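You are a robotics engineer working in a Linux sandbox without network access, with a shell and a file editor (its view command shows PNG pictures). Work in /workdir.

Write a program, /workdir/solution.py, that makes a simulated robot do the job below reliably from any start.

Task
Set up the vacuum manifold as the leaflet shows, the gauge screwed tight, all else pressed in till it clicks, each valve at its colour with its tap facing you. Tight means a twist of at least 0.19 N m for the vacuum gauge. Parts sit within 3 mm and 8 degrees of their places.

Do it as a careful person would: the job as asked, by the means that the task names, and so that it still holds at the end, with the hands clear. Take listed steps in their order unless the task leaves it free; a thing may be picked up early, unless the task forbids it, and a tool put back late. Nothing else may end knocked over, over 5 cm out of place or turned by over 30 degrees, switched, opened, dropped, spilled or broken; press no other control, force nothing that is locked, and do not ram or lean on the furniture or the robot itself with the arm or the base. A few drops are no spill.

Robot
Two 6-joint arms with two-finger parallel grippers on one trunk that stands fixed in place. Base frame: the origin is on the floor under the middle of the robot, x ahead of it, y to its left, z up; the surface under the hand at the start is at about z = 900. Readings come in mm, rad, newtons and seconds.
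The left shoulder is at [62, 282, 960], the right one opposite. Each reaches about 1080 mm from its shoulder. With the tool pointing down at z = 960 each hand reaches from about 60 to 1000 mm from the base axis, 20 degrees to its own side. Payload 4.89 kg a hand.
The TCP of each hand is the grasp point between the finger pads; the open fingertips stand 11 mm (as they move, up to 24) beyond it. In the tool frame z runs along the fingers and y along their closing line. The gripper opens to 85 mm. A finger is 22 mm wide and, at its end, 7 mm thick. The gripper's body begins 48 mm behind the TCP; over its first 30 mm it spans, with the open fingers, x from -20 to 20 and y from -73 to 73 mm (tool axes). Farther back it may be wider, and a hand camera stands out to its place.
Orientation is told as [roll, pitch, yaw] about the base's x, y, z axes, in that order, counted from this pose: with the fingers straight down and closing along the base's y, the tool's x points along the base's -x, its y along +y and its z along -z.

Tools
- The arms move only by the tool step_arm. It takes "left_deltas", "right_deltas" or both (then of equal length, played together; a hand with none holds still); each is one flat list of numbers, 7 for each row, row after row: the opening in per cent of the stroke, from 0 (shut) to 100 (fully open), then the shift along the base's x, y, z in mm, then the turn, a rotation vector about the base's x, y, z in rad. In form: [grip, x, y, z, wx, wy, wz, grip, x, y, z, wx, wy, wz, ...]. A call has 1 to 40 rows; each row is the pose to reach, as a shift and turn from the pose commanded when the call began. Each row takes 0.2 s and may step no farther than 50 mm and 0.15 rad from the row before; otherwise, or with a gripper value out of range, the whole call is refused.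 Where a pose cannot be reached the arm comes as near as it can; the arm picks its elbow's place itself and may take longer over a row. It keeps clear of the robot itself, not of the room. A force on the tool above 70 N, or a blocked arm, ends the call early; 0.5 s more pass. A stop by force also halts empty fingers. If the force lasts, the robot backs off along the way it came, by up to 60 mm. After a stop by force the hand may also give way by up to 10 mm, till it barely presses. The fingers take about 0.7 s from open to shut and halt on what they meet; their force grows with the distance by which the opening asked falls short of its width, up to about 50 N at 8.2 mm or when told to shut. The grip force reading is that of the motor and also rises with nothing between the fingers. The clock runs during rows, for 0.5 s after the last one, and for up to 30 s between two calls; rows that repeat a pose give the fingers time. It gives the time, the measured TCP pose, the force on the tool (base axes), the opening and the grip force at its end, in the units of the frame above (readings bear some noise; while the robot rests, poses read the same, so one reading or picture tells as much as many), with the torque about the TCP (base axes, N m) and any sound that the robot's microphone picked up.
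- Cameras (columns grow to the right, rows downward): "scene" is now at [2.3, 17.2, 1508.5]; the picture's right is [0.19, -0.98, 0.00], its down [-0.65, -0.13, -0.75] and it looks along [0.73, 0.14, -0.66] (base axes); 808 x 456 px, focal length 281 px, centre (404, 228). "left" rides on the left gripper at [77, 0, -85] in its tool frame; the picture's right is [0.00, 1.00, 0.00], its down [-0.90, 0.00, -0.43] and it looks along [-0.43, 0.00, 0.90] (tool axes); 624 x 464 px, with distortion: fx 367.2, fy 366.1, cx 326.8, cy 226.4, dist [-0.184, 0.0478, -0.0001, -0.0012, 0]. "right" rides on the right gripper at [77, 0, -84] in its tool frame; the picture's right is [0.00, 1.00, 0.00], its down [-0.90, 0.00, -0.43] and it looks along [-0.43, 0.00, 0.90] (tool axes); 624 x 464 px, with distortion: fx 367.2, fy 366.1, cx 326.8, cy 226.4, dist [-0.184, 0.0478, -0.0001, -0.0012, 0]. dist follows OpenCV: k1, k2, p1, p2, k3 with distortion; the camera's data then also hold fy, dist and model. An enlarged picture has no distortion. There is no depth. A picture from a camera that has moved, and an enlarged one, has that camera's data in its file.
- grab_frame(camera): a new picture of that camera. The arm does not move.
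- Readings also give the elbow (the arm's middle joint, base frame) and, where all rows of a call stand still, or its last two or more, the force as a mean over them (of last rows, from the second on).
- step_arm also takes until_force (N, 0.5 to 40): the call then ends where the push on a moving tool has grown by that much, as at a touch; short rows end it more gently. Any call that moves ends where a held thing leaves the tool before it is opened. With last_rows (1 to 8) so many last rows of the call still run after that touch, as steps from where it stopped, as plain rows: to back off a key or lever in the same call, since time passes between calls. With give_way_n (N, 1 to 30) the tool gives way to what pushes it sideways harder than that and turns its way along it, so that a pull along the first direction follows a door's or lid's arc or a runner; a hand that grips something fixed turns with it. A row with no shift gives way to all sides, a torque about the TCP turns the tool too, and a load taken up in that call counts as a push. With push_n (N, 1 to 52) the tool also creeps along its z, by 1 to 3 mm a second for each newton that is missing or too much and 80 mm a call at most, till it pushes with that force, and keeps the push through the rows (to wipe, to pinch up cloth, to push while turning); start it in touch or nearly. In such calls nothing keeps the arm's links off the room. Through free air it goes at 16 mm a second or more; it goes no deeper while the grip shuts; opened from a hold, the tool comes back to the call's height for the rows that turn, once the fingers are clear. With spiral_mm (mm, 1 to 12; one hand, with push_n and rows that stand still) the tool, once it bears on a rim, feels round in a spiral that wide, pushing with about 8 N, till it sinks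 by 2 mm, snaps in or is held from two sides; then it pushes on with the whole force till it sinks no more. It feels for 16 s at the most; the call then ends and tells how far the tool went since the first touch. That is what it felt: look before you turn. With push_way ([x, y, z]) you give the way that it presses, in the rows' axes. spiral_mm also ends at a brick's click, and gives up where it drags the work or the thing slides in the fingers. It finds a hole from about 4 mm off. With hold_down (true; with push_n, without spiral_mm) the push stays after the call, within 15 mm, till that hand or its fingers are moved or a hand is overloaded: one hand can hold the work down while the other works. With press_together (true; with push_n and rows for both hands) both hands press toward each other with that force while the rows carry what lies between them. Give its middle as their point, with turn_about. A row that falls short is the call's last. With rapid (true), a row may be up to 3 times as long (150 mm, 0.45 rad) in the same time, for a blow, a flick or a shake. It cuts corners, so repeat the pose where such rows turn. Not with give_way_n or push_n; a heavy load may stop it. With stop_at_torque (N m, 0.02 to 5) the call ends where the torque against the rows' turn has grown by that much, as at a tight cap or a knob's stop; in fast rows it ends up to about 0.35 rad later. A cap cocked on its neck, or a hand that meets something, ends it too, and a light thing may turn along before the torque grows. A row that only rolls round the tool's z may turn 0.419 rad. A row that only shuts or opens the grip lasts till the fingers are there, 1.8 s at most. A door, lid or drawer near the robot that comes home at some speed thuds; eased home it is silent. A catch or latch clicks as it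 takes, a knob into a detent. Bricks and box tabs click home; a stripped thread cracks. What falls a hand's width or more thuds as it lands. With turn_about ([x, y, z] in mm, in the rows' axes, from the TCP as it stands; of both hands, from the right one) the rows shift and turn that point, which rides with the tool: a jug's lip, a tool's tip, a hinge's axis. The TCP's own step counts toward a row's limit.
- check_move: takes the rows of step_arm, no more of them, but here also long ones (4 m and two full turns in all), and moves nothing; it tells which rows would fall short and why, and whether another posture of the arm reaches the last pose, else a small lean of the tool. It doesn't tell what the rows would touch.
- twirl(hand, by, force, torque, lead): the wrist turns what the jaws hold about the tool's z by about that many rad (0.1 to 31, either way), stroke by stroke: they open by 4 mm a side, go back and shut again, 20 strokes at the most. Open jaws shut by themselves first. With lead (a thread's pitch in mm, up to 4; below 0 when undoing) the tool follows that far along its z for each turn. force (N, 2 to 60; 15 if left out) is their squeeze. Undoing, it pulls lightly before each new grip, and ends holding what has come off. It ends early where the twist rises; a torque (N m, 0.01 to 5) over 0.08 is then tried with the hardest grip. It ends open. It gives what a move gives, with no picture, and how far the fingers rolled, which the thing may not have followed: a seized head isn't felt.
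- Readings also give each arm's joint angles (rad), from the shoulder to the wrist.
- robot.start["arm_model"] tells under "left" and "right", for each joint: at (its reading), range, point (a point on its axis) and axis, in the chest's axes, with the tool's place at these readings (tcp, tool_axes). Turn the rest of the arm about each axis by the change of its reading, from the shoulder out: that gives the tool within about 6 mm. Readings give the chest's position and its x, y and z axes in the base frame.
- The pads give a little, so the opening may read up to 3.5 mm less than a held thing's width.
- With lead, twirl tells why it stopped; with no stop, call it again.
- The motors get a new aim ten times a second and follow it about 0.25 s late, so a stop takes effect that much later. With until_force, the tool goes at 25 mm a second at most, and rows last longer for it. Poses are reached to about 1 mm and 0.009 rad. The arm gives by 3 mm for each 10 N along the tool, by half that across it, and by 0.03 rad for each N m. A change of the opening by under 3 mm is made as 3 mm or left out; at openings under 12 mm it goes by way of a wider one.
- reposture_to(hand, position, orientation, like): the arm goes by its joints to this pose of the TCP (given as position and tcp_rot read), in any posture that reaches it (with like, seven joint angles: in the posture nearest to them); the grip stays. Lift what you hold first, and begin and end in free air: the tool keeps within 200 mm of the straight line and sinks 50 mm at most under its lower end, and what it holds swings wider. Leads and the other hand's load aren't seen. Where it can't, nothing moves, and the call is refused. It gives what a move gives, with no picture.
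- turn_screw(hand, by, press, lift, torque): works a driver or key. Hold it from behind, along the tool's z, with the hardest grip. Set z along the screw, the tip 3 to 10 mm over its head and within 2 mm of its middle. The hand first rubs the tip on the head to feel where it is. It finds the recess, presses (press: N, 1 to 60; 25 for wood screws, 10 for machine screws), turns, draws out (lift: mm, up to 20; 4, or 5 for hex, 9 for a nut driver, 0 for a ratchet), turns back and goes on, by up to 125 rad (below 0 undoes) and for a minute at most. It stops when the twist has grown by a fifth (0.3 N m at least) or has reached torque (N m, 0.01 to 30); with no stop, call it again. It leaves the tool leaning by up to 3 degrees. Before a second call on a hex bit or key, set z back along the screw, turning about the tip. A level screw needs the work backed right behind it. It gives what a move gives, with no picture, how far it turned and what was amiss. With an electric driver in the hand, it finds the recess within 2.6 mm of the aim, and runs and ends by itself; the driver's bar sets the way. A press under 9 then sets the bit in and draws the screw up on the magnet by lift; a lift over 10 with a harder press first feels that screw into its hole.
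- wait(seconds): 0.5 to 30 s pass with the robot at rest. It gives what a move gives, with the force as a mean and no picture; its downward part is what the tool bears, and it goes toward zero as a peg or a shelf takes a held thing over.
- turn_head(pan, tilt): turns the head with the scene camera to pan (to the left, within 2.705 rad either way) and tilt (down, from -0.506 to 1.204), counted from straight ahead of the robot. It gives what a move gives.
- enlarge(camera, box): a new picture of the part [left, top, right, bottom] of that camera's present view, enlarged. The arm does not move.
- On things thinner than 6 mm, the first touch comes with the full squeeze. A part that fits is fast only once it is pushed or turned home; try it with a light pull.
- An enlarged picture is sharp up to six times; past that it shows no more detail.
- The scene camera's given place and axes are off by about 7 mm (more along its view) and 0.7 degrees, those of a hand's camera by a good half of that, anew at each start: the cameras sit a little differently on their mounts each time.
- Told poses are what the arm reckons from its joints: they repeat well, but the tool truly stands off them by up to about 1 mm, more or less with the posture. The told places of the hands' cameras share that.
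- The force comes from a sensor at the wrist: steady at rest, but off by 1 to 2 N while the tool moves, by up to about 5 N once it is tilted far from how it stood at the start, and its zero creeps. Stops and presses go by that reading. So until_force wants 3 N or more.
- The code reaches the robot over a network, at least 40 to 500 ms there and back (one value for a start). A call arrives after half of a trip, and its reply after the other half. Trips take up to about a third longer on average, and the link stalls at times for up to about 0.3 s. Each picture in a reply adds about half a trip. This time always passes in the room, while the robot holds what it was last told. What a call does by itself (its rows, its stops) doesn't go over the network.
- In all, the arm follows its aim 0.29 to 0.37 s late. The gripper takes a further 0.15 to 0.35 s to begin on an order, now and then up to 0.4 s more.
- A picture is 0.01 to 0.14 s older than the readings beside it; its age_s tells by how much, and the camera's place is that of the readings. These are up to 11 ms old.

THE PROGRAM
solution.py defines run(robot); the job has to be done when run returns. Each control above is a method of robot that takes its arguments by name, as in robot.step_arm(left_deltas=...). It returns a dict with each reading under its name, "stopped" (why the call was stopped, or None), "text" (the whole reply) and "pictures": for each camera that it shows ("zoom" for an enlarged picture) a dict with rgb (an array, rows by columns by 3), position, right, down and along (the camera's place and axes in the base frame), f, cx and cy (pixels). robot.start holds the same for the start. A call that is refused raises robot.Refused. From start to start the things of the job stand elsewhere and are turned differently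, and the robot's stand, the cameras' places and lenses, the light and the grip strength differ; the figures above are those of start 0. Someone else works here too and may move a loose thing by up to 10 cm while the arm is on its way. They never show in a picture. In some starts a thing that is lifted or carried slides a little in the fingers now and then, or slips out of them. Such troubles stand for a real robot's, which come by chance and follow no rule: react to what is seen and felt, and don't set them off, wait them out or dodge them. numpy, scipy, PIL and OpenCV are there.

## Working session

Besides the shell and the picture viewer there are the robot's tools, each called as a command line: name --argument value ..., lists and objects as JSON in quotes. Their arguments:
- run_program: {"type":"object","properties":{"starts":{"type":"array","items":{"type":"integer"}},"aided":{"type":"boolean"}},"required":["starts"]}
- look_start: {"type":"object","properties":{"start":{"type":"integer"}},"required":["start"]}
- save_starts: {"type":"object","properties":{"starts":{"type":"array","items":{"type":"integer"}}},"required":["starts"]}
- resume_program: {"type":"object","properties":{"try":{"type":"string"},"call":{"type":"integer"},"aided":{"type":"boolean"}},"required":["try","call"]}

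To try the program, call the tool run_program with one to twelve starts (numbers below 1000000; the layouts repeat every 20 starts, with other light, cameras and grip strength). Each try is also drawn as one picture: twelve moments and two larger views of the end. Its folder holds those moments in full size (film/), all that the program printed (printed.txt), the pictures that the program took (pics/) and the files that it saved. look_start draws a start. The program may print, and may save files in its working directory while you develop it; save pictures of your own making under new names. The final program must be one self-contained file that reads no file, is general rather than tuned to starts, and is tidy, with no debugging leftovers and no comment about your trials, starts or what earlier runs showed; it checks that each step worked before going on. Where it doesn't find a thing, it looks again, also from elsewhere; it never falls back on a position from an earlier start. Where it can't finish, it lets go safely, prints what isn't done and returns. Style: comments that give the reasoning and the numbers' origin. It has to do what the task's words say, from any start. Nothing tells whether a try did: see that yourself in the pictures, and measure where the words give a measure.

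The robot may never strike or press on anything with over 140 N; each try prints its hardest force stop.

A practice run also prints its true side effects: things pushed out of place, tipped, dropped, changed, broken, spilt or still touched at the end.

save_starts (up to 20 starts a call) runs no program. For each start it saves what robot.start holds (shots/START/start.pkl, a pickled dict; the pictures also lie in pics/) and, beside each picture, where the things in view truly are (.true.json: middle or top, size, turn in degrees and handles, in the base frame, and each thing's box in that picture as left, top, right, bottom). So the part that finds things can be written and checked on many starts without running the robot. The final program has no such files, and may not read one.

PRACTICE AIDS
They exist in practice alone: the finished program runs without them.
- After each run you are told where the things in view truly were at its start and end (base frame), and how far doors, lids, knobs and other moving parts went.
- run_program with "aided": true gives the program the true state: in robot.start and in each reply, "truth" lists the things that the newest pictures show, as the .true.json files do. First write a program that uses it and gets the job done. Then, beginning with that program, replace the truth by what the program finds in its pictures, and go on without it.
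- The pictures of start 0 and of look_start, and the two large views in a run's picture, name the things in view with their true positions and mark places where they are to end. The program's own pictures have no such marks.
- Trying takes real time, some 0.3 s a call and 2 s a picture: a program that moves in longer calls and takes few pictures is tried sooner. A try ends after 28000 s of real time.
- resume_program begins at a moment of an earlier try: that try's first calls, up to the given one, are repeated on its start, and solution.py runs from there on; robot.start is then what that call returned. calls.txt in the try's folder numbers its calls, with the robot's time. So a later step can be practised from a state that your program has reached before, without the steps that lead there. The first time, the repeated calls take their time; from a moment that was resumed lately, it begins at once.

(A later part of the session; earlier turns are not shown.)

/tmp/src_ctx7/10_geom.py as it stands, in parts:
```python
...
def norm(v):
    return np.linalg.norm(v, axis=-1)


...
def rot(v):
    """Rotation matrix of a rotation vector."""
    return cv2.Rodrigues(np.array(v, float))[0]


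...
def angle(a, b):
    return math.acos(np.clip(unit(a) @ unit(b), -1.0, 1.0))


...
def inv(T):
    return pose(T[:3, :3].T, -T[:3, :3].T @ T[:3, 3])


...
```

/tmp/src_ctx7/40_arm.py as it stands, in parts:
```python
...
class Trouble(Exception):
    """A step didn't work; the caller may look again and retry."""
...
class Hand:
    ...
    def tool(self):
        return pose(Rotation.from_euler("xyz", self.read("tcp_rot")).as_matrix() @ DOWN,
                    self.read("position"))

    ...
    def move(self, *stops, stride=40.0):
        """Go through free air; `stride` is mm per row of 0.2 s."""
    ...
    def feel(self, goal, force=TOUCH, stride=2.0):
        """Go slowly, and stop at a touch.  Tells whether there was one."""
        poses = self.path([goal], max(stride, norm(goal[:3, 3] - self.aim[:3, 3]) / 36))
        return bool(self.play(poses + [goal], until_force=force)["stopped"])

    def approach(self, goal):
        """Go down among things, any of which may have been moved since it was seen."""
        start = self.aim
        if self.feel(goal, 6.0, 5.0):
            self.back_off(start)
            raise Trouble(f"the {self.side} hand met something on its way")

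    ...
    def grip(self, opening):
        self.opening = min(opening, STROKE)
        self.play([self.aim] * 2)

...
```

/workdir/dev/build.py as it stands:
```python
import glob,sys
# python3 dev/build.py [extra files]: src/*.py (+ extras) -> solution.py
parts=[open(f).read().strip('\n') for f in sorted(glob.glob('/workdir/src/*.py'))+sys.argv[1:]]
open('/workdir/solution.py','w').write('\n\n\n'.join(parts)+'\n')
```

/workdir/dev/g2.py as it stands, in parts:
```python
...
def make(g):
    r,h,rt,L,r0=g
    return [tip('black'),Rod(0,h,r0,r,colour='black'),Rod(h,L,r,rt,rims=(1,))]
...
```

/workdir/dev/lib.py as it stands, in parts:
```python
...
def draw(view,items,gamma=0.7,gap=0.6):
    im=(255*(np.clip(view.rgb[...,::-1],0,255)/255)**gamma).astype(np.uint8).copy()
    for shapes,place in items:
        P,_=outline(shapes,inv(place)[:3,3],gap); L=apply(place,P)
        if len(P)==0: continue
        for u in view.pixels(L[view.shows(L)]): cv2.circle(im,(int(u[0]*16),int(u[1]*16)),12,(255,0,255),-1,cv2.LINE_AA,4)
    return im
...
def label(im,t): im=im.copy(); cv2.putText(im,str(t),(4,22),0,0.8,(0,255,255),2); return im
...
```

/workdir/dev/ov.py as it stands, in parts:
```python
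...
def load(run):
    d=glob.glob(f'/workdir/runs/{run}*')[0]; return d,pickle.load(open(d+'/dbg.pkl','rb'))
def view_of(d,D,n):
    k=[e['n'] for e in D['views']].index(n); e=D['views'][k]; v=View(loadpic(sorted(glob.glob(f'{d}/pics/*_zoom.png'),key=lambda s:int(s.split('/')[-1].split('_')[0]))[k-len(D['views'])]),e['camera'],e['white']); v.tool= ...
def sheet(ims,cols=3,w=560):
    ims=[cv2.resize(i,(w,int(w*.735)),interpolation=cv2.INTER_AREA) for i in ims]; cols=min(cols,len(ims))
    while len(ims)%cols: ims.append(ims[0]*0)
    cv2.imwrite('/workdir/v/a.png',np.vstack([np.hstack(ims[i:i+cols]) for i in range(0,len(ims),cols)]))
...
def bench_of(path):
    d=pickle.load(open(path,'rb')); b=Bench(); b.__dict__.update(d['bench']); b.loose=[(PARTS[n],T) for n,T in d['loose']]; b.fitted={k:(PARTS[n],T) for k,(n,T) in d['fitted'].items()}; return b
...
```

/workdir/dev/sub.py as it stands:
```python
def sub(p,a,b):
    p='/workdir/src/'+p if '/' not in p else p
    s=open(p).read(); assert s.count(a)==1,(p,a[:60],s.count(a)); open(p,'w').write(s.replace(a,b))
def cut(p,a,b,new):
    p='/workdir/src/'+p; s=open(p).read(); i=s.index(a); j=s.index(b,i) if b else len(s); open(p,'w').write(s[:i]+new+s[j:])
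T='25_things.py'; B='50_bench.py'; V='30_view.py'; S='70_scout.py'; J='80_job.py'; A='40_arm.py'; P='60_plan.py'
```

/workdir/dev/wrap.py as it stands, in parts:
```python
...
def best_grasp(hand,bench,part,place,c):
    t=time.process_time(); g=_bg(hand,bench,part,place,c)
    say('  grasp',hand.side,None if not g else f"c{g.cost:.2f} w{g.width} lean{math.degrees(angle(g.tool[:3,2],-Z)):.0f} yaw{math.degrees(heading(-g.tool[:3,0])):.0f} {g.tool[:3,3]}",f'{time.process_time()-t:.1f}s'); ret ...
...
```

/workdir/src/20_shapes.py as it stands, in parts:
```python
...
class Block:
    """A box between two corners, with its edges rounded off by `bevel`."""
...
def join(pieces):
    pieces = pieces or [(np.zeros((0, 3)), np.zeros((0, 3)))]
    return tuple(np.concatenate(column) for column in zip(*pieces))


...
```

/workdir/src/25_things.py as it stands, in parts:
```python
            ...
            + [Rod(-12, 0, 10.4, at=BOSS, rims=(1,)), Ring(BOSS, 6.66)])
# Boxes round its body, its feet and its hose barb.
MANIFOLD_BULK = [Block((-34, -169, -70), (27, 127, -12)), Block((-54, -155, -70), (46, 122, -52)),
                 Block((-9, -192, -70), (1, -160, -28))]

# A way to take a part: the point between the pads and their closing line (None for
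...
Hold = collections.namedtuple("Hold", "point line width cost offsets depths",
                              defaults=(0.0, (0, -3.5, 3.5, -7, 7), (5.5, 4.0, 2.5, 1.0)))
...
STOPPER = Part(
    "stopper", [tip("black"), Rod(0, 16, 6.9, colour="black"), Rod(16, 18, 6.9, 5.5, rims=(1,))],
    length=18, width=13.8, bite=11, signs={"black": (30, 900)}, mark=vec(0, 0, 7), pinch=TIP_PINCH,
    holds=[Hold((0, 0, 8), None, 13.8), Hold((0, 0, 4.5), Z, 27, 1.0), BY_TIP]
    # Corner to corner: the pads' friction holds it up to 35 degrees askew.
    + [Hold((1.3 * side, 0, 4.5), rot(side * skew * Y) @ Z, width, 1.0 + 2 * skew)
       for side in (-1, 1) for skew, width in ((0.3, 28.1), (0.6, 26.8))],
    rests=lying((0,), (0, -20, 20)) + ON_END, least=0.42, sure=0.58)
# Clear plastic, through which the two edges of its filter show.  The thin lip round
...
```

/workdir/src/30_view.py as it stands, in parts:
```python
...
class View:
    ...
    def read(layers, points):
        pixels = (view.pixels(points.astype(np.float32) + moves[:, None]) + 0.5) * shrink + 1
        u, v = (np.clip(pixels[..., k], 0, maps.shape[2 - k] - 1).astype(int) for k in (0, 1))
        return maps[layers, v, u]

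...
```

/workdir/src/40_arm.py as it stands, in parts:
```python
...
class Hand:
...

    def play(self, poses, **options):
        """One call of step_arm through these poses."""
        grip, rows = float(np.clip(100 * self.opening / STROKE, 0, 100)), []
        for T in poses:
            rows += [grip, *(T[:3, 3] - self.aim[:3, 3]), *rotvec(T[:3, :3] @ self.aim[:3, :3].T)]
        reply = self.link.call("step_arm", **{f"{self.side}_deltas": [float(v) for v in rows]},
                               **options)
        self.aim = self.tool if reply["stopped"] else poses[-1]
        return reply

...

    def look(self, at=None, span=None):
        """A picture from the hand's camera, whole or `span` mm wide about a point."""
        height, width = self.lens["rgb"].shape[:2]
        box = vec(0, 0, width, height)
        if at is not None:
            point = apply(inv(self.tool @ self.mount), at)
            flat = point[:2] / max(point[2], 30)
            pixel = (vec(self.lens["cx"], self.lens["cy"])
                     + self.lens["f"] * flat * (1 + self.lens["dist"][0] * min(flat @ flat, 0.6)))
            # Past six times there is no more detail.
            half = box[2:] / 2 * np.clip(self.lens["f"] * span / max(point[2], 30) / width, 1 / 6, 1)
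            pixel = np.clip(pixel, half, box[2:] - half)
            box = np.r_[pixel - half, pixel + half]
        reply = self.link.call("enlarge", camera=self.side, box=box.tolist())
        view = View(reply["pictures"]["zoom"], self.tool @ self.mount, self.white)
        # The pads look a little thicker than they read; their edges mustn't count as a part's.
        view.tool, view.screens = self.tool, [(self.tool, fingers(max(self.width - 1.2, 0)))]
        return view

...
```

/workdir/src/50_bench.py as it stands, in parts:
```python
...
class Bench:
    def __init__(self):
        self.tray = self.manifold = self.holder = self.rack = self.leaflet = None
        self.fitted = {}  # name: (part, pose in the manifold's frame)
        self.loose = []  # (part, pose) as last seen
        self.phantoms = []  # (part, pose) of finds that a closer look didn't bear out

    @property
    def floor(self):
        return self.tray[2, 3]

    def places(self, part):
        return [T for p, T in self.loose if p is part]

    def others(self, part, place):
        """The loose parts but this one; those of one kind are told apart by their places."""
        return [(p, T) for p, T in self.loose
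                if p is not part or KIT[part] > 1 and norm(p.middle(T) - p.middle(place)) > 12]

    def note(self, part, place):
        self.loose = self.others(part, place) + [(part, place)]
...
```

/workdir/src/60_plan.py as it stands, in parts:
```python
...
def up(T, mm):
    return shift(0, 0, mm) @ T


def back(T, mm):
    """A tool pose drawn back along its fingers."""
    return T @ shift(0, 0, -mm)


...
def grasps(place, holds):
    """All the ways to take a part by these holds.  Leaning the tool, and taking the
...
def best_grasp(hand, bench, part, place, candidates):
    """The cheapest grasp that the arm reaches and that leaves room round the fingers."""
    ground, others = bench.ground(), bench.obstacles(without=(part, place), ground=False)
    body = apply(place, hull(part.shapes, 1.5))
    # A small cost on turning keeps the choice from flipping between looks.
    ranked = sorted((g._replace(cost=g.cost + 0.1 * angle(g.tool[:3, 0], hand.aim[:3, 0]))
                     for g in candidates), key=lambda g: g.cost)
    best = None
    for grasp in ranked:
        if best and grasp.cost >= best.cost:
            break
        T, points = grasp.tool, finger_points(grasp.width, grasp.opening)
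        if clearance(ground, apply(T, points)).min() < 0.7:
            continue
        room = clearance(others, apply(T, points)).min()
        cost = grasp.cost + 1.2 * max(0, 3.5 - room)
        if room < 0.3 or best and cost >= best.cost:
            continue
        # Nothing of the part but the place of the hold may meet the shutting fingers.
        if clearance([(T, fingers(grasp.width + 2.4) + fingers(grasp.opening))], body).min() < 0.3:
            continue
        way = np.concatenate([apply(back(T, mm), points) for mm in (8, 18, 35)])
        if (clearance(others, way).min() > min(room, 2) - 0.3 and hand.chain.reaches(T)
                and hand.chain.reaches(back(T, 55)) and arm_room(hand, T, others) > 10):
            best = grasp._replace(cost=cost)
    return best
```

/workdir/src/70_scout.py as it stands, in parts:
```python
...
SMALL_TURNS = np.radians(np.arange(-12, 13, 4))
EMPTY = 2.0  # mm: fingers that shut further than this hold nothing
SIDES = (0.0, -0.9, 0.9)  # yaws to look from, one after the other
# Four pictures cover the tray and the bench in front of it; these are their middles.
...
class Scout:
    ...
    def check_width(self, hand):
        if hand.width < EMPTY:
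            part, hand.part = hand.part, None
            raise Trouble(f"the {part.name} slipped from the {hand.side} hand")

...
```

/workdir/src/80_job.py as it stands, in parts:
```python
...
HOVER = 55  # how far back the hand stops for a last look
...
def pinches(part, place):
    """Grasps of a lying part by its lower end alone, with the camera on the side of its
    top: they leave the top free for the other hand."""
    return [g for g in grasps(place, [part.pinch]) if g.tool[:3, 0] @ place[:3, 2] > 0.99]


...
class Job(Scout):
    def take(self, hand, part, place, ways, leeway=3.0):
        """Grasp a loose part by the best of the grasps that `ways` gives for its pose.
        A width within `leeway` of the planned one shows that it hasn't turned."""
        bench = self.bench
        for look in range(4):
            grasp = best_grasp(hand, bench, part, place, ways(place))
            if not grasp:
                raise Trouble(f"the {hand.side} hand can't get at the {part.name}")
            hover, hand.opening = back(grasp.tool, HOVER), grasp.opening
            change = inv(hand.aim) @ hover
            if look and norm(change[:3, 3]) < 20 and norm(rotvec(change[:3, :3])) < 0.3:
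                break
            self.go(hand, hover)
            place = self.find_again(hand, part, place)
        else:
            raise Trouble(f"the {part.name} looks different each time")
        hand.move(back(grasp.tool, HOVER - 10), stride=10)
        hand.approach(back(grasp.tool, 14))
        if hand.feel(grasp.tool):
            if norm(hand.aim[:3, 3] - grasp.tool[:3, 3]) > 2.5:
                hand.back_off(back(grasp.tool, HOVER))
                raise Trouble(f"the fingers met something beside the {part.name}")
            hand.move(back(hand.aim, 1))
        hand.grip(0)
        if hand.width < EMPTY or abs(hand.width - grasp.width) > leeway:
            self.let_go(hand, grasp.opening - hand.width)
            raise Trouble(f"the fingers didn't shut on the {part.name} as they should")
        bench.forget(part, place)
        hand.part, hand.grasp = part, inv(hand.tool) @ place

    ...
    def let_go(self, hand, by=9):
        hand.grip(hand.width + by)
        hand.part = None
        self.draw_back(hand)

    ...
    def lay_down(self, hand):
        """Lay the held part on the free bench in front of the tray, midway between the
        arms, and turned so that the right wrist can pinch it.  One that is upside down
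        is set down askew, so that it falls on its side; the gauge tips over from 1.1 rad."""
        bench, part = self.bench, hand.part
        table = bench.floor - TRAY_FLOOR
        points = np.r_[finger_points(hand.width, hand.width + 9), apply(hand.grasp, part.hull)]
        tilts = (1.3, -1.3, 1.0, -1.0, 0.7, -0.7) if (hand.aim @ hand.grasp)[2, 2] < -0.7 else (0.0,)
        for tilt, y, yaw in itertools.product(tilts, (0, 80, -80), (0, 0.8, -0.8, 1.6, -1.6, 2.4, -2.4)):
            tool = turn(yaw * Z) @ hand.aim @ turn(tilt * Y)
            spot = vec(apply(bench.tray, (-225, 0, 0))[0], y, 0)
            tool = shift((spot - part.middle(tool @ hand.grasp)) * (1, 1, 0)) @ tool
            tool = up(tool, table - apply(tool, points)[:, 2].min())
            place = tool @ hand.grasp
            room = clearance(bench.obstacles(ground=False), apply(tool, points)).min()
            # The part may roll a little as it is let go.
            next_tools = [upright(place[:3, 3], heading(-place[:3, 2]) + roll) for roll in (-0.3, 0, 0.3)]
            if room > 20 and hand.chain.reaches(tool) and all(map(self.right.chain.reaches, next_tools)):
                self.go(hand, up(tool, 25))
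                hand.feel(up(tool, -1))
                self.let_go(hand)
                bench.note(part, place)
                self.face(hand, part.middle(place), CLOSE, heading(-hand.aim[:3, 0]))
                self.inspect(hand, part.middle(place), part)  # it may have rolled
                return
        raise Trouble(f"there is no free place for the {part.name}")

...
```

```bash
cd /workdir; grep -n "STEP\|!!" runs/030_start59/log.txt | cut -c1-220 | head -12; awk '$1>=28 && $1<=135' runs/030_start59/log.txt | cut -c1-190 | head -120
```

```text
36: 38   43.6 STEP the gauge 0 ['col[ 672 -190  941]t0', 'col[ 742 -240  941]t0', 'col[ 742 -190  941]t0', 'col[ 672 -240  941]t0', 'gau[ 708 -298  949]t0', 'sto[582 121 911]t90', 'sto[810  43 911]t90', 'gre[744 480 918]
64: 80  223.8 STEP the stopper in port 3 0 ['col[ 672 -190  941]t0', 'col[ 742 -240  941]t0', 'col[ 742 -190  941]t0', 'col[ 672 -240  941]t0', 'sto[582 121 911]t90', 'sto[810  43 911]t90', 'gre[744 480 918]t90', 'red[78
103:132  339.3 STEP the stopper in port 6 0 ['col[ 672 -190  941]t0', 'col[ 742 -240  941]t0', 'col[ 742 -190  941]t0', 'col[ 672 -240  941]t0', 'gre[744 480 918]t90', 'red[786 387 911]t91', 'yel[694 474 919]t90', 'blu[6
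124:215  565.8    !! no stopper was found
126:215  565.8 STEP the stopper in port 6 1 ['col[ 672 -190  941]t0', 'col[ 742 -240  941]t0', 'col[ 742 -190  941]t0', 'col[ 672 -240  941]t0', 'blu[616 445 911]t91', 'gre[743 481 918]t89', 'yel[693 475 918]t89', 'red[7
174:364  906.1    !! no stopper was found
176:364  906.1 STEP the stopper in port 6 2 ['col[ 673 -190  941]t0', 'col[ 742 -240  942]t0', 'col[ 742 -190  941]t0', 'col[ 673 -240  941]t0', 'blu[616 445 911]t91', 'gre[743 481 918]t89', 'yel[693 475 918]t89', 'red[7
224:512 1227.6    !! no stopper was found
226:512 1227.6 STEP the stopper in port 6 3 ['col[ 672 -189  941]t0', 'col[ 742 -239  942]t0', 'col[ 742 -189  942]t0', 'col[ 672 -239  941]t0', 'blu[616 446 911]t91', 'gre[744 482 918]t89', 'yel[694 475 918]t89', 'red[7
276:661 1530.7    !! no stopper was found
278:661 1530.7 STEP the stopper in port 6 4 ['col[ 742 -240  941]t0', 'col[ 672 -189  941]t0', 'col[ 742 -189  941]t0', 'col[ 672 -240  941]t0', 'blu[617 445 911]t92', 'gre[743 482 918]t89', 'yel[693 475 918]t89', 'red[7
322:802 1807.6    !! no stopper was found
 29   43.6    fit locate holder 0.91 [707.39 359.73 903.59] d [ 0.3  -0.24 -0.6 ] [0.1 0.2 0. ]
 30   43.6    spot 0.54 sto[582 121 911]t90
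 30   43.6    spot 0.54 sto[582 121 911]t90
 32   43.6    spot 0.52 sto[810  43 911]t90
 32   43.6    spot 0.52 sto[810  43 911]t90
 34   43.6    spot 0.74 yel[694 474 919]t90
 34   43.6    spot 0.64 gre[744 480 918]t90
 36   43.6    spot 0.86 red[786 387 911]t91
 38   43.6    spot 0.75 blu[617 444 911]t92
 38   43.6 STEP the gauge 0 ['col[ 672 -190  941]t0', 'col[ 742 -240  941]t0', 'col[ 742 -190  941]t0', 'col[ 672 -240  941]t0', 'gau[ 708 -298  949]t0', 'sto[582 121 911]t90', 'sto[810  43 
 38   43.6 fit_part gauge 
 38   43.6  fetch gauge 
 38   43.6   seek gauge
 38   43.6   take_top gauge  
 38   43.6      grasp right c0.03 w47.6 lean0 yaw-15 [ 707.55 -298.13  974.49] 0.0s
 38   43.6    take right gauge  
 38   43.6       grasp right c0.03 w47.6 lean0 yaw-15 [ 707.55 -298.13  974.49] 0.0s
 41   66.8       fit fit_standing gauge 0.78 [ 707.64 -297.51  937.28] d [0.14 0.63 0.35] [-0.1  0.3 -0. ]
 41   66.8       grasp right c0.00 w47.6 lean0 yaw-15 [ 707.9  -297.43  974.84] 0.0s
 45   75.8       shut right 47.6 47.5 [0.3 0.3 0.8]
 46   78.2  line_up right 
 49   83.1     fit check_load gauge 0.71 [660.84 -53.55 982.1 ] d [0.12 0.12 0.31] [ 0.3 -0.3 -0. ]
 49   83.1     load w47.6 [-0.33  0.11 37.66] axis [ 0.   -0.01 -1.  ] tap [-0.97  0.26 -0.  ]
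 50   83.1     fit check_manifold None 0.87 [660.94  95.98 963.28] d [-0.1   0.66 -0.27] [-0.   0.   0.1]
 50   83.1    home [ 660.75  -52.84 1000.72]
 50   83.1  enter right  
 52   87.9     . step_arm right stopped in row 9 (right hand): touch; the commanded pose now lies on the ro [] [660.3, -53.1, 1005.3] [-0.1, -0.3, 0.4]
 52   87.9    entered [-0.45 -0.26  4.58] [-0.1 -0.3  0.4]
 52   87.9  screw_tight right
 55  191.8     . twirl right the twist at the wrist rose to the torque asked for [] [661.0, -53.2, 1004.0] [0.3, -0.1, -0.7]
 55  191.8   nip_up right
 56  194.6      shut right 47.6 47.0 [ 0.4 -0.2 -0.5]
 77  221.6     twist 0.61 [ 660.9  -53.2 1004.2]
 78  223.8 sits_wrong right gauge 
 79  223.8    fit check_manifold manifold 0.74 [660.58  95.52 963.95] d [-0.36 -0.46  0.68] [-0.1 -0.  -0.2]
 80  223.8    fit <genexpr> gauge 0.75 [660.37 -53.4  963.91] d [0.07 0.08 0.01] [-0.2  0.6  0. ]
 80  223.8    fit <genexpr> gauge 0.75 [660.37 -53.4  963.91] d [0.07 0.08 0.01] [-0.2  0.6  0. ]
 80  223.8 STEP the stopper in port 3 0 ['col[ 672 -190  941]t0', 'col[ 742 -240  941]t0', 'col[ 742 -190  941]t0', 'col[ 672 -240  941]t0', 'sto[582 121 911]t90', 'sto[810  43 911]t90', 'gr
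 80  223.8 fit_part stopper 
 80  223.8  fetch stopper 
 80  223.8   seek stopper
 80  223.8     grasp right None 0.0s
 80  223.8     grasp right c1.42 w5.6 lean0 yaw173 [791.98  44.98 931.03] 0.0s
 80  223.8     grasp left c2.51 w26.8 lean0 yaw-15 [586.1  119.52 929.05] 0.8s
 80  223.8   take left stopper  
 80  223.8      grasp left c2.51 w26.8 lean0 yaw-15 [586.1  119.52 929.05] 0.8s
 84  235.3      grasp left c2.49 w26.8 lean0 yaw-15 [586.1  119.37 928.96] 0.8s
 88  245.6      shut left 26.0 48.2 [-0.4  0.5 -0.1]
 89  248.1   lay_down left
 92  257.7      . step_arm left stopped in row 14 (left hand): the held thing left the tool; the commanded  [] [485.8, -2.9, 923.9] [0.2, 0.5, -0.2]
 93  259.4      . step_arm left  ['heard: thud, thud'] [485.8, -2.8, 924.3] [0.0, 1.0, 1.1]
 96  263.6   seek stopper
 96  263.6     grasp right c1.42 w5.6 lean0 yaw173 [791.98  44.98 931.03] 0.0s
 96  263.6   take right stopper  
 96  263.6      grasp right c1.42 w5.6 lean0 yaw173 [791.98  44.98 931.03] 0.0s
101  277.5      grasp right c1.11 w5.6 lean0 yaw173 [792.17  46.57 930.91] 0.0s
105  286.1      shut right 5.6 45.0 [ 0.9 -0.8 -0.5]
106  288.6   hand_over
109  298.2      fit check_load stopper 0.64 [ 576.19   23.78 1068.26] d [ 0.04 -0.06 -0.81] [-0.5 -0.2  0.2]
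109  298.2      load w5.6 [13.27 -0.01 19.95] axis [ 1. -0. -0.] tap [-0. -1.  0.]
113  310.0      shut left 14.0 47.4 [-3.1  1.   0.8]
115  313.7  line_up left 
119  322.2     fit check_load stopper 0.62 [660.28 114.63 982.79] d [-0.36 -0.69 -0.36] [-0.2  0.2 -0. ]
119  322.2     load w14.0 [-0.91 -0.04 31.45] axis [ 0.    0.01 -1.  ] tap [-0.   -1.   -0.01]
120  322.2     fit check_manifold manifold 0.77 [660.36  94.39 963.52] d [-0.22 -1.13 -0.44] [-0.1  0.  -0.1]
120  322.2    home [660.22 115.31 994.95]
120  322.2  enter left  
122  327.2     . step_arm left stopped in row 10 (left hand): touch; the commanded pose now lies on the ro [] [660.2, 115.6, 997.4] [1.0, 0.2, 1.2]
122  327.2   press_home left 
127  333.5      . step_arm left  ['heard: snap'] [660.4, 116.0, 996.0] [-5.3, 3.8, 32.1]
128  335.6     press stopper 2.4:6 2.3:14 2.2:20 2.1:28 1.1:32* 1.1:-0
128  335.6    entered [0.38 0.59 1.05] [ 0.2  0.4 -0.1]
130  339.3 sits_wrong left stopper 
131  339.3    fit check_manifold manifold 0.80 [660.76  94.22 963.49] d [ 0.4  -0.17 -0.03] [-0.1  0.  -0. ]
132  339.3    fit <genexpr> stopper 0.65 [660.81 114.57 964.33] d [-0.    0.35  0.87] [ 0.1  0.1 -0. ]
132  339.3    fit <genexpr> stopper 0.65 [660.81 114.57 964.33] d [-0.    0.35  0.87] [ 0.1  0.1 -0. ]
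132  339.3 STEP the stopper in port 6 0 ['col[ 672 -190  941]t0', 'col[ 742 -240  941]t0', 'col[ 742 -190  941]t0', 'col[ 672 -240  941]t0', 'gre[744 480 918]t90', 'red[786 387 911]t91', 'ye
132  339.3 fit_part stopper 
132  339.3  fetch stopper 
132  339.3   seek stopper
```

View /workdir/runs/030_start59/film.png

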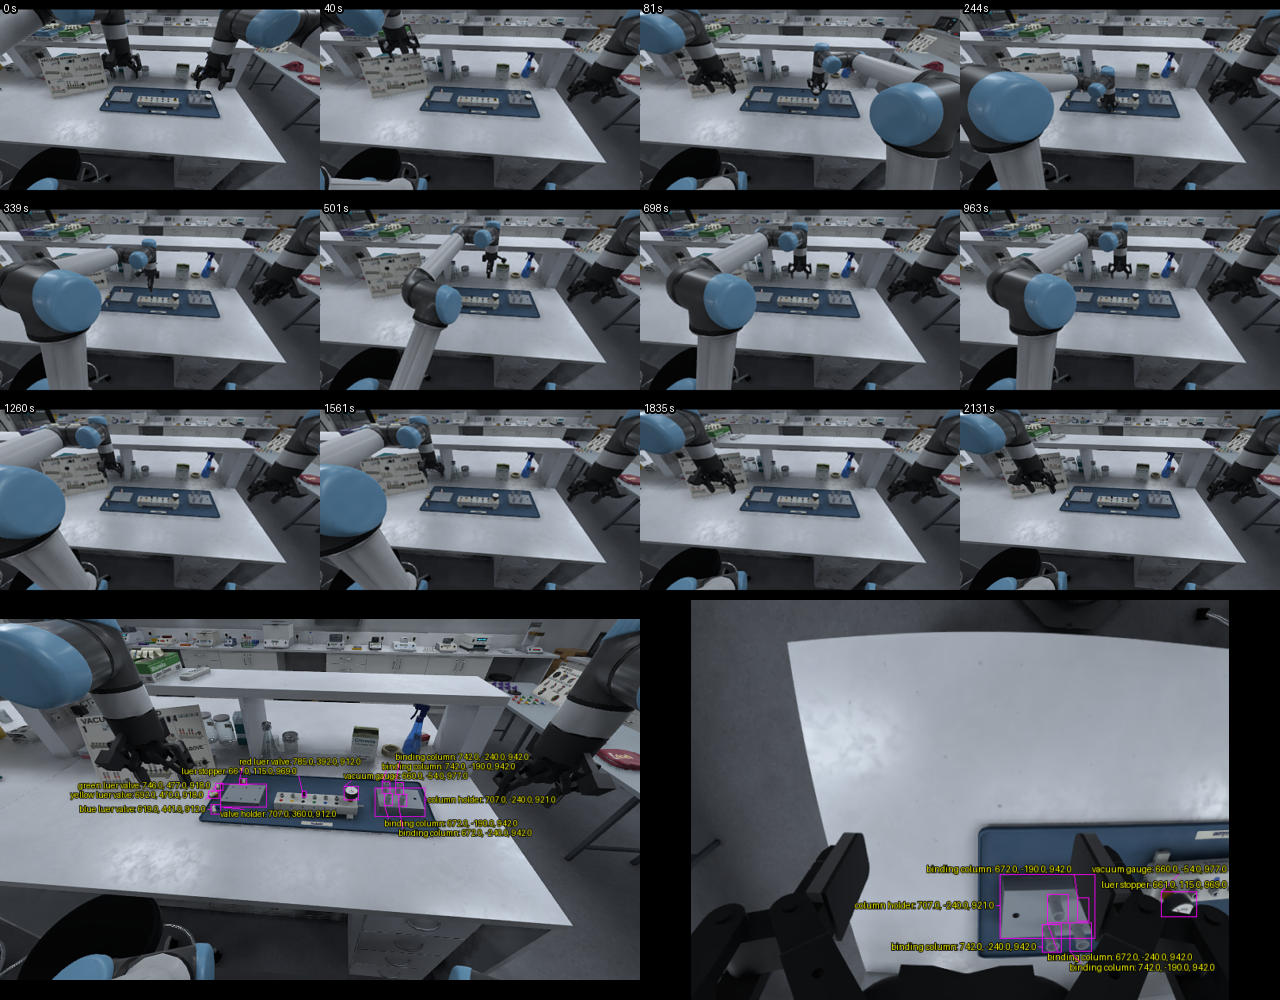

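```bash
cd /workdir && python3 - <<'EOF'
import glob,re
for f in sorted(glob.glob('runs/0[23]*/log.txt')):
    L=open(f).read().split('\n'); out=[]
    for i,l in enumerate(L):
        if 'lay_down' in l:
            g=[x for x in L[max(0,i-6):i] if 'grasp' in x]; s=[x for x in L[max(0,i-3):i] if 'shut' in x]; t=[x for x in L[max(0,i-12):i] if ' take ' in x]
            if g and s and t: out.append(t[-1].split()[4][:3]+' '+' '.join(g[-1].split()[4:7])+'>'+s[-1].split()[4]+('!' if any('left the tool' in x or '!!' in x for x in L[i:i+4]) else ''))
    if out: print(f[5:-8],' | '.join(out))
EOF
awk '$1>=80 && $1<=100' runs/030_start60/log.txt | cut -c1-170 | head -24
```

```text
022_start0 gau c0.00 w47.6 lean0>47.3
022_start11 gau c1.02 w47.6 lean21>47.7
023_start41 sto c0.00 w13.8 lean0>13.5 | yel c0.00 w14 lean0>13.5 | blu c1.34 w41 lean2>40.8
023_start42 sto c0.00 w13.8 lean0>13.6 | sto c0.45 w13.8 lean0>13.6 | red c0.00 w14 lean0>13.6 | yel c0.90 w14 lean0>13.6 | gre c2.04 w7 lean1>6.9 | blu c0.00 w14 lean0>13.6
023_start43 sto c0.45 w13.8 lean0>13.7 | sto c2.80 w27 lean1>26.8 | red c0.45 w14 lean0>13.7 | gre c2.04 w7 lean1>7.2 | blu c0.28 w14 lean0>13.7
023_start44 sto c2.06 w5.6 lean0>5.5! | red c1.03 w41 lean1>41.0 | yel c1.05 w41 lean1>41.0 | gre c2.05 w7 lean1>6.6
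024_start45 sto c0.45 w13.8 lean0>13.7 | sto c0.00 w13.8 lean0>13.7 | yel c0.00 w14 lean0>13.7 | gre c2.94 w41 lean14>40.9 | blu c0.00 w14 lean0>13.7
024_start46 sto c0.45 w13.8 lean0>13.6 | sto c2.57 w13.8 lean15>13.2 | red c2.05 w7 lean1>6.8 | yel c2.22 w7 lean6>6.8 | gre c2.92 w7 lean1>6.8 | blu c0.00 w14 lean0>13.6
024_start47 sto c1.46 w13.8 lean0>13.6 | red c1.48 w41 lean1>40.8 | yel c2.03 w7 lean1>6.8 | yel c2.62 w14 lean33>14.0 | gre c2.05 w7 lean1>7.2
024_start48 sto c2.16 w28.1 lean3>27.9 | sto c0.45 w13.8 lean0>13.6 | red c1.48 w41 lean1>40.8! | red c1.80 w41 lean7>40.8 | yel c0.00 w14 lean0>13.6 | gre c1.32 w41 lean1>40.8 | blu c0.00 w14 lean0>13.6
024_start49 sto c0.45 w13.8 lean0>13.5 | sto c0.00 w13.8 lean0>13.5 | red c2.06 w5.6 lean0>5.6 | yel c2.62 w7 lean1>6.9 | gre c0.45 w14 lean0>13.5 | blu c0.00 w14 lean0>13.5
024_start50 sto c0.56 w13.8 lean0>13.5 | sto c1.02 w27 lean1>27.5 | red c1.51 w41 lean2>40.8 | yel c2.45 w41 lean16>40.8 | gre c0.45 w14 lean0>13.5 | blu c0.28 w14 lean0>13.5
024_start52 sto c0.00 w13.8 lean0>13.7 | sto c2.54 w27 lean15>26.9 | red c2.06 w7 lean2>7.3 | yel c3.07 w7 lean23>6.7 | gre c1.87 w14 lean15>13.2
024_start54 sto c0.00 w13.8 lean0>13.6 | sto c0.45 w13.8 lean0>13.9 | red c2.06 w5.6 lean0>5.6 | yel c2.23 w7 lean7>6.8 | gre c2.05 w7 lean1>7.1
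027_start0 sto c0.45 w13.8 lean0>13.5 | sto c3.22 w26.8 lean0>21.3 | red c2.08 w7 lean2>7.3 | blu c0.00 w14 lean0>13.5
027_start1 sto c0.11 w13.8 lean0>13.6 | yel c0.00 w14 lean0>13.6 | blu c1.34 w41 lean2>40.9
027_start2 sto c0.45 w13.8 lean0>13.4 | sto c0.45 w13.8 lean0>13.4 | red c0.00 w14 lean0>13.4 | yel c0.45 w14 lean0>13.4 | gre c2.04 w7 lean1>6.7 | blu c0.00 w14 lean0>13.4
027_start3 sto c2.30 w27 lean1>26.8 | sto c0.45 w13.8 lean0>13.6 | red c0.45 w14 lean0>13.6 | gre c2.06 w7 lean2>6.8 | blu c0.28 w14 lean0>13.6
027_start5 sto c0.00 w13.8 lean0>13.2 | yel c0.00 w14 lean0>13.5 | gre c2.92 w41 lean13>40.8 | blu c0.00 w14 lean0>13.5
027_start7 sto c1.01 w13.8 lean0>13.5 | red c1.49 w41 lean1>40.8 | yel c2.04 w7 lean1>6.8 | gre c2.04 w7 lean1>6.8
028_start0 sto c3.67 w26.8 lean0>21.3 | sto c0.45 w13.8 lean0>13.5 | red c2.10 w7 lean3>7.3 | gre c0.86 w14 lean0>13.5 | blu c0.45 w14 lean0>13.5
028_start2 sto c0.45 w13.8 lean0>13.4 | sto c0.45 w13.8 lean0>13.4 | red c0.00 w14 lean0>13.4 | yel c0.45 w14 lean0>13.4 | gre c2.04 w7 lean1>6.7 | blu c0.00 w14 lean0>13.4
028_start4 sto c2.04 w27 lean1>27.3 | sto c2.61 w5.6 lean0>5.5 | red c1.49 w41 lean1>40.9 | yel c1.04 w41 lean1>40.9 | gre c2.05 w7 lean1>6.7
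028_start6 gau c0.39 w47.6 lean11>47.7 | sto c0.45 w13.8 lean0>13.4 | sto c2.43 w13.8 lean15>12.8 | red c2.04 w7 lean1>6.7 | yel c2.23 w7 lean7>7.0 | gre c2.61 w7 lean1>6.7 | blu c0.00 w14 lean0>13.4 | col c2.07 w18.4 lean15>18.2
029_start0 col c0.22 w18.4 lean0>18.7! | col c3.52 w18.4 lean0>17.9
029_start2 col c0.20 w18.4 lean0>18.9! | gau c1.44 w47.6 lean33>47.4 | gau c0.00 w47.6 lean0>47.7 | gau c0.00 w47.6 lean0>48.0
029_start8 col c0.40 w18.4 lean0>18.9 | gau c0.00 w47.6 lean0>47.2! | gau c4.03 w47.6 lean26>47.7
030_start55 sto c0.00 w13.8 lean0>13.6 | sto c0.45 w13.8 lean0>13.6 | red c0.45 w14 lean0>13.6 | yel c0.00 w14 lean0>13.6 | gre c0.45 w14 lean0>13.6 | blu c2.06 w7 lean2>6.8
030_start56 sto c2.10 w27 lean2>27.2 | sto c0.56 w13.8 lean0>13.6 | red c0.46 w14 lean0>13.6 | yel c2.36 w7 lean2>7.2 | gre c2.05 w7 lean1>7.2 | blu c2.06 w7 lean2>7.2
030_start57 sto c0.45 w13.8 lean0>13.4 | sto c2.63 w28.1 lean1>28.2 | red c0.45 w14 lean0>13.4 | yel c2.80 w7 lean2>7.0 | gre c0.45 w14 lean0>13.4 | blu c2.07 w7 lean2>7.0
030_start58 sto c0.00 w13.8 lean0>13.5 | sto c0.45 w13.8 lean0>13.5 | red c0.00 w14 lean0>13.5 | yel c0.00 w14 lean0>13.5 | gre c2.05 w7 lean1>6.9 | blu c0.00 w14 lean0>13.5
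030_start59 sto c2.49 w26.8 lean0>26.0!
030_start60 sto c0.45 w13.8 lean0>13.9 | sto c2.76 w26.8 lean0>21.2 | red c2.10 w7 lean3>7.2 | blu c0.00 w14 lean0>13.6
030_start73 sto c0.28 w13.8 lean0>13.6 | sto c1.70 w13.8 lean15>13.6 | red c1.87 w14 lean15>13.3 | yel c0.57 w14 lean0>13.9 | gre c2.43 w41 lean15>40.8
 80  242.0     twist 0.54 [ 610.3   -3.3 1004.1]
 81  244.2 sits_wrong right gauge 
 82  244.2    fit check_manifold manifold 0.82 [610.49 144.8  964.13] d [-0.7  -0.95 -0.01] [-0.2  0.2 -0. ]
 83  244.2    fit <genexpr> gauge 0.77 [610.25  -4.09 964.56] d [-0.13  0.11  0.15] [-0.   0.3 -0.1]
 83  244.2    fit <genexpr> gauge 0.77 [610.24  -4.09 964.57] d [-0.13  0.11 -0.84] [-0.   0.3 -0.1]
 83  244.2 STEP the stopper in port 3 0 ['col[ 623 -140  942]t0', 'col[ 693 -190  942]t0', 'col[ 692 -140  942]t0', 'col[ 623 -190  942]t0', 'sto[710  74 911]t90', 'sto[6
 83  244.2 fit_part stopper 
 83  244.2  fetch stopper 
 83  244.2   seek stopper
 83  244.2     grasp right c0.88 w5.6 lean0 yaw-108 [704.71  57.48 930.41] 0.0s
 83  244.2   take right stopper  
 83  244.2      grasp right c0.88 w5.6 lean0 yaw-108 [704.71  57.48 930.41] 0.0s
 86  252.2      spot 0.69 sto[707  75 911]t90
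 86  252.2      grasp right c0.66 w5.6 lean0 yaw-108 [701.26  57.78 930.23] 0.0s
 90  262.1      shut right 0.0 35.0 [0.1 0.4 0.8]
 92  266.2    !! the fingers didn't shut on the stopper as they should
 92  266.2 STEP the stopper in port 3 1 ['col[ 623 -140  942]t0', 'col[ 693 -190  942]t0', 'col[ 692 -140  942]t0', 'col[ 623 -190  942]t0', 'sto[636 516 912]t91', 'yel[6
 92  266.2 recover stopper 
 92  266.2  find_manifold left
 96  274.2     fit locate manifold 0.67 [611.84 145.26 963.98] d [-0.22 -0.35  1.35] [-0.   0.   0.2]
 98  278.6    fit check_manifold manifold 0.85 [611.29 145.19 964.34] d [-0.55 -0.07  0.36] [-0.1  0.1 -0. ]
 99  278.6    fit <genexpr> stopper 0.13 [611.22 165.41 963.33] d [-0.12  0.23 -1.04] [0.  0.1 0. ]
 99  278.6    fit <genexpr> stopper 0.09 [611.34 165.19 970.39] d [ 0.   -0.    1.02] [0.  0.2 0. ]
 99  278.6  find_rack
```

```bash
cd /workdir && cat dev/mc.py; cat > /tmp/o2.py <<'EOF'
__name__='x'
exec(open('/workdir/dev/ov.py').read())
d,D=load('030_start59')
b=bench_of(d+'/s80.pkl')
ims=[]
ns=[e['n'] for e in D['views']]; print(ns[:30])
for n in [9,11,30,84]:
    n=min(ns,key=lambda k:abs(k-n))
    v=view_of(d,D,n); v.screens=[]
    ims.append(label(draw(v,[(MANIFOLD_BULK,inv(v.camera)@b.manifold)],gap=2,gamma=0.7),str(n)))
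sheet(ims,2,760)
EOF
python3 /tmp/o2.py
```

```text
exec(open('/workdir/dev/lib.py').read()); import types
st=pickle.load(open('/workdir/shots/0/start.pkl','rb')); link=types.SimpleNamespace(start=st,readings=st)
H=[Hand(link,'left'),Hand(link,'right')]
rng=np.random.default_rng(int(sys.argv[1]))
b=Bench(); b.tray=level(707,110,904); b.holder=b.tray@shift(0,300,0); b.manifold=b.tray@shift(-46,35,60)
for p in (STOPPER,VALVES['red']):
    n=0;cs=[];t0=time.time()
    while n<120:
        R=rot(rng.uniform(0,6.3)*Z)@rot(math.pi/2*Y)@rot(math.radians(90+(0 if p is STOPPER else rng.choice([15,165])))*Z)
        T=pose(R,(rng.uniform(-150,150),rng.uniform(130,420),0)); T=b.tray@up(T,-p.foot(T))
        c=clearance(b.obstacles(ground=False),apply(T,hull(p.shapes,1.5))).min()
        if not 0<c<8: continue
        n+=1; g=best_grasp(H[0],b,p,T,grasps(T,p.holds)); cs.append(g.cost if g else 99)
        L=inv(b.tray)@T
        if not g or g.cost>5.5: print(p.name,L[:3,3].round(0),L[:3,2].round(2),L[:3,0].round(2),round(c,1),g and (round(g.cost,1),g.width))
    print(p.name,np.percentile(cs,[25,50,75,90,97]),time.time()-t0)
[3, 5, 8, 9, 11, 13, 14, 16, 18, 21, 22, 24, 26, 28, 29, 30, 31, 32, 33, 34, 35, 36, 37, 38, 41, 49, 50, 79, 80, 84]
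```

View /workdir/v/a.png

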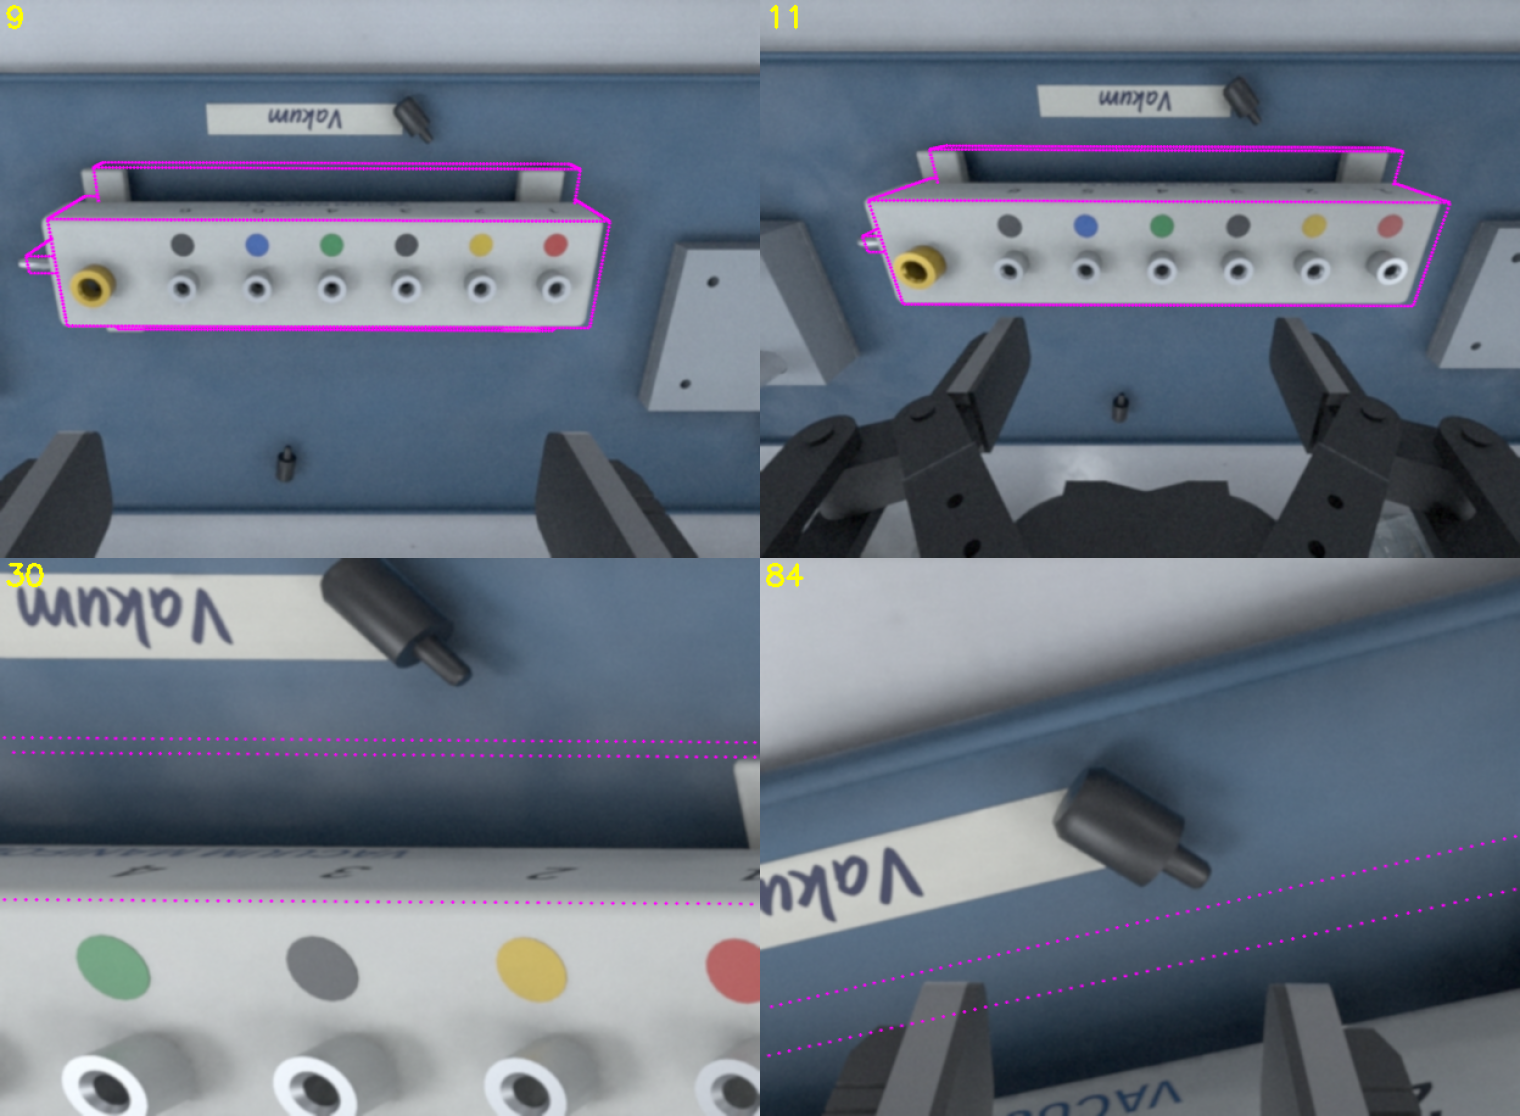

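```bash
cd /workdir && cat > /tmp/e5.py <<'EOF'
exec(open('/workdir/dev/sub.py').read())
sub(T,'''# Boxes round its body, its feet and its hose barb.
MANIFOLD_BULK = [Block((-34, -169, -70), (27, 127, -12)), Block((-54, -155, -70), (46, 122, -52)),
                 Block((-9, -192, -70), (1, -160, -28))]
''','''# Boxes round its body, its hose barb and its two feet.
MANIFOLD_BULK = ([Block((-34, -169, -70), (27, 127, -12)), Block((-9, -192, -70), (1, -160, -28))]
                 + [Block((-54, y, -70), (46, y + 30, -52)) for y in (-157, 92)])
''')
sub(T,'''    # Corner to corner: the pads' friction holds it up to 35 degrees askew.
    + [Hold((1.3 * side, 0, 4.5), rot(side * skew * Y) @ Z, width, 1.0 + 2 * skew)
       for side in (-1, 1) for skew, width in ((0.3, 28.1), (0.6, 26.8))],
''','''    # Corner to corner.  At 0.6 rad askew the pads' friction only just holds it: a last resort.
    + [Hold((1.3 * side, 0, 4.5), rot(side * skew * Y) @ Z, width, cost)
       for side in (-1, 1) for skew, width, cost in ((0.3, 28.1, 1.8), (0.6, 26.8, 4.0))],
''')
sub(A,'''    def play(self, poses''','''    @property
    def empty(self):
        """Fingers that get within 1.5 mm of the opening asked hold nothing."""
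        return self.width < self.opening + 1.5

    def play(self, poses''')
sub(A,'''    def look(self, at=None''','''    def clasp(self, width):
        """Shut on a thing of about this width with the lightest squeeze, some 20 N.  The steps
        are just over the 3 mm that are the least the fingers make."""
        for opening in [*np.arange(width - 3, 9, -3.2), 0]:
            self.grip(opening)
            if not self.empty:
                return

    def look(self, at=None''')
sub(S,'''EMPTY = 2.0  # mm: fingers that shut further than this hold nothing
''','')
sub(S,'        if hand.width < EMPTY:\n','        if hand.empty:\n')
sub(J,'''        hand.move(back(grasp.tool, HOVER - 10), stride=10)
        hand.approach(back(grasp.tool, 14))
        if hand.feel(grasp.tool):
''','''        bench.failures.append(grasp.tool)  # till the part is in the hand
        hand.move(back(grasp.tool, HOVER - 10), stride=10)
        hand.approach(back(grasp.tool, 14))
        if hand.feel(grasp.tool):
''')
sub(J,'''        hand.grip(0)
        if hand.width < EMPTY or abs(hand.width - grasp.width) > leeway:
            self.let_go(hand, grasp.opening - hand.width)
            raise Trouble(f"the fingers didn't shut on the {part.name} as they should")
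''','''        # Taken lengthwise or askew, a part may shoot out of a hard grip like a pip.
        hand.clasp(grasp.width if grasp.width > part.width else 0)
        if hand.empty or abs(hand.width - grasp.width) > leeway:
            self.let_go(hand, grasp.opening - hand.width)
            raise Trouble(f"the fingers didn't shut on the {part.name} as they should")
        bench.failures.pop()
''')
sub(J,'''                hand.feel(up(tool, -1))
''','''                hand.feel(up(tool, 1.5))  # just clear: a push from the bench could unseat it
''')
sub(J,'''                hand.grip(0)
                if hand.width < EMPTY:
                    hand.part = None
''','''                hand.grip(0 if hand.empty else hand.opening)
                if hand.empty:
                    hand.part = None
''')
sub(B,'''        self.phantoms = []  # (part, pose) of finds that a closer look didn't bear out
''','''        self.phantoms = []  # (part, pose) of finds that a closer look didn't bear out
        self.failures = []  # tool poses of grasps that went wrong
''')
sub(P,'''    # A small cost on turning keeps the choice from flipping between looks.
    ranked = sorted((g._replace(cost=g.cost + 0.1 * angle(g.tool[:3, 0], hand.aim[:3, 0]))
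                     for g in candidates), key=lambda g: g.cost)
    best = None
    for grasp in ranked:
''','''
    def weighed(grasp):
        """A small cost on turning keeps the choice from flipping between looks; a large one
        keeps a grasp that went wrong from being tried over and over."""
        T = grasp.tool
        failed = sum(norm((T - F)[:3, 3]) < 3 and abs(T[:3, 1] @ F[:3, 1]) > 0.98 for F in bench.failures)
        return grasp._replace(cost=grasp.cost + 0.1 * angle(T[:3, 0], hand.aim[:3, 0]) + 1.5 * failed)

    best = None
    for grasp in sorted(map(weighed, candidates), key=lambda grasp: grasp.cost):
''')
EOF
python3 /tmp/e5.py; grep -n EMPTY src/* dev/wrap.py; python3 dev/build.py; python3 dev/lint.py | tail -1
cat > dev/t_lay.py <<'EOF'
# best relocation grasp for each loose stopper/valve in logged layouts
__name__='x'
exec(open('/workdir/dev/ov.py').read()); import types,re
st=pickle.load(open('/workdir/shots/0/start.pkl','rb')); link=types.SimpleNamespace(start=st,readings=st)
H=[Hand(link,'left'),Hand(link,'right')]
seen=set()
for d in sorted(glob.glob('/workdir/runs/030*')+glob.glob('/workdir/runs/02[34]*'),reverse=True):
    k=int(d.split('start')[1])%20
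    if k in seen: continue
    seen.add(k); b=bench_of(min(glob.glob(d+'/s*[0-9].pkl'),key=lambda s:int(re.findall(r'\d+',s)[-1]))); out=[]
    for p,T in b.loose:
        if p is STOPPER:
            pi=best_grasp(H[1],b,p,T,pinches(p,T)); g=best_grasp(H[0],b,p,T,grasps(T,p.holds))
            out.append(f"pinch {pi and round(pi.cost,1)} move {g and (round(g.cost,1),g.width)}".replace('np.float64',''))
    print(k,' | '.join(out))
print([round(e['width'],1) for e in load('030_start55')[1]['views'][:2]],[round(e['width'],1) for e in load('030_start58')[1]['views'][:2]])
EOF
python3 dev/t_lay.py
```

```text
max line 110 lines 2043 triple blank 0
13 pinch None move (0.3, 13.8)
0 pinch 0.9 move (0.6, 13.8) | pinch None move ((6.5), 26.8)
19 pinch 2.2 move ((2.9), 5.6) | pinch 1.4 move (0.5, 13.8)
18 pinch None move ((0.4), 13.8)
17 pinch None move (0.6, 13.8)
16 pinch None move (2.2, 27) | pinch None move ((1.3), 13.8)
15 pinch None move (0.0, 13.8) | pinch None move (0.6, 13.8)
14 pinch None move (0.5, 13.8) | pinch None move (0.0, 13.8)
12 pinch None move (0.0, 13.8) | pinch None move (2.6, 27)
10 pinch None move ((0.7), 13.8) | pinch None move (1.2, 27)
9 pinch 1.2 move (0.6, 13.8) | pinch None move (0.1, 13.8)
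8 pinch None move (2.4, 28.1) | pinch None move (0.5, 13.8)
7 pinch 1.0 move (0.0, 13.8) | pinch None move (1.5, 13.8)
6 pinch None move (0.5, 13.8) | pinch None move ((2.0), 13.8)
5 pinch 1.3 move (0.6, 13.8) | pinch 2.6 move (0.0, 13.8)
4 pinch None move (2.7, 5.6)
3 pinch None move (0.5, 13.8)
2 pinch 2.6 move (0.0, 13.8) | pinch None move (0.6, 13.8)
1 pinch 0.8 move (0.1, 13.8) | pinch None move ((0.3), 13.8)
[13.6, 59.6] [13.5, 60.0]
```

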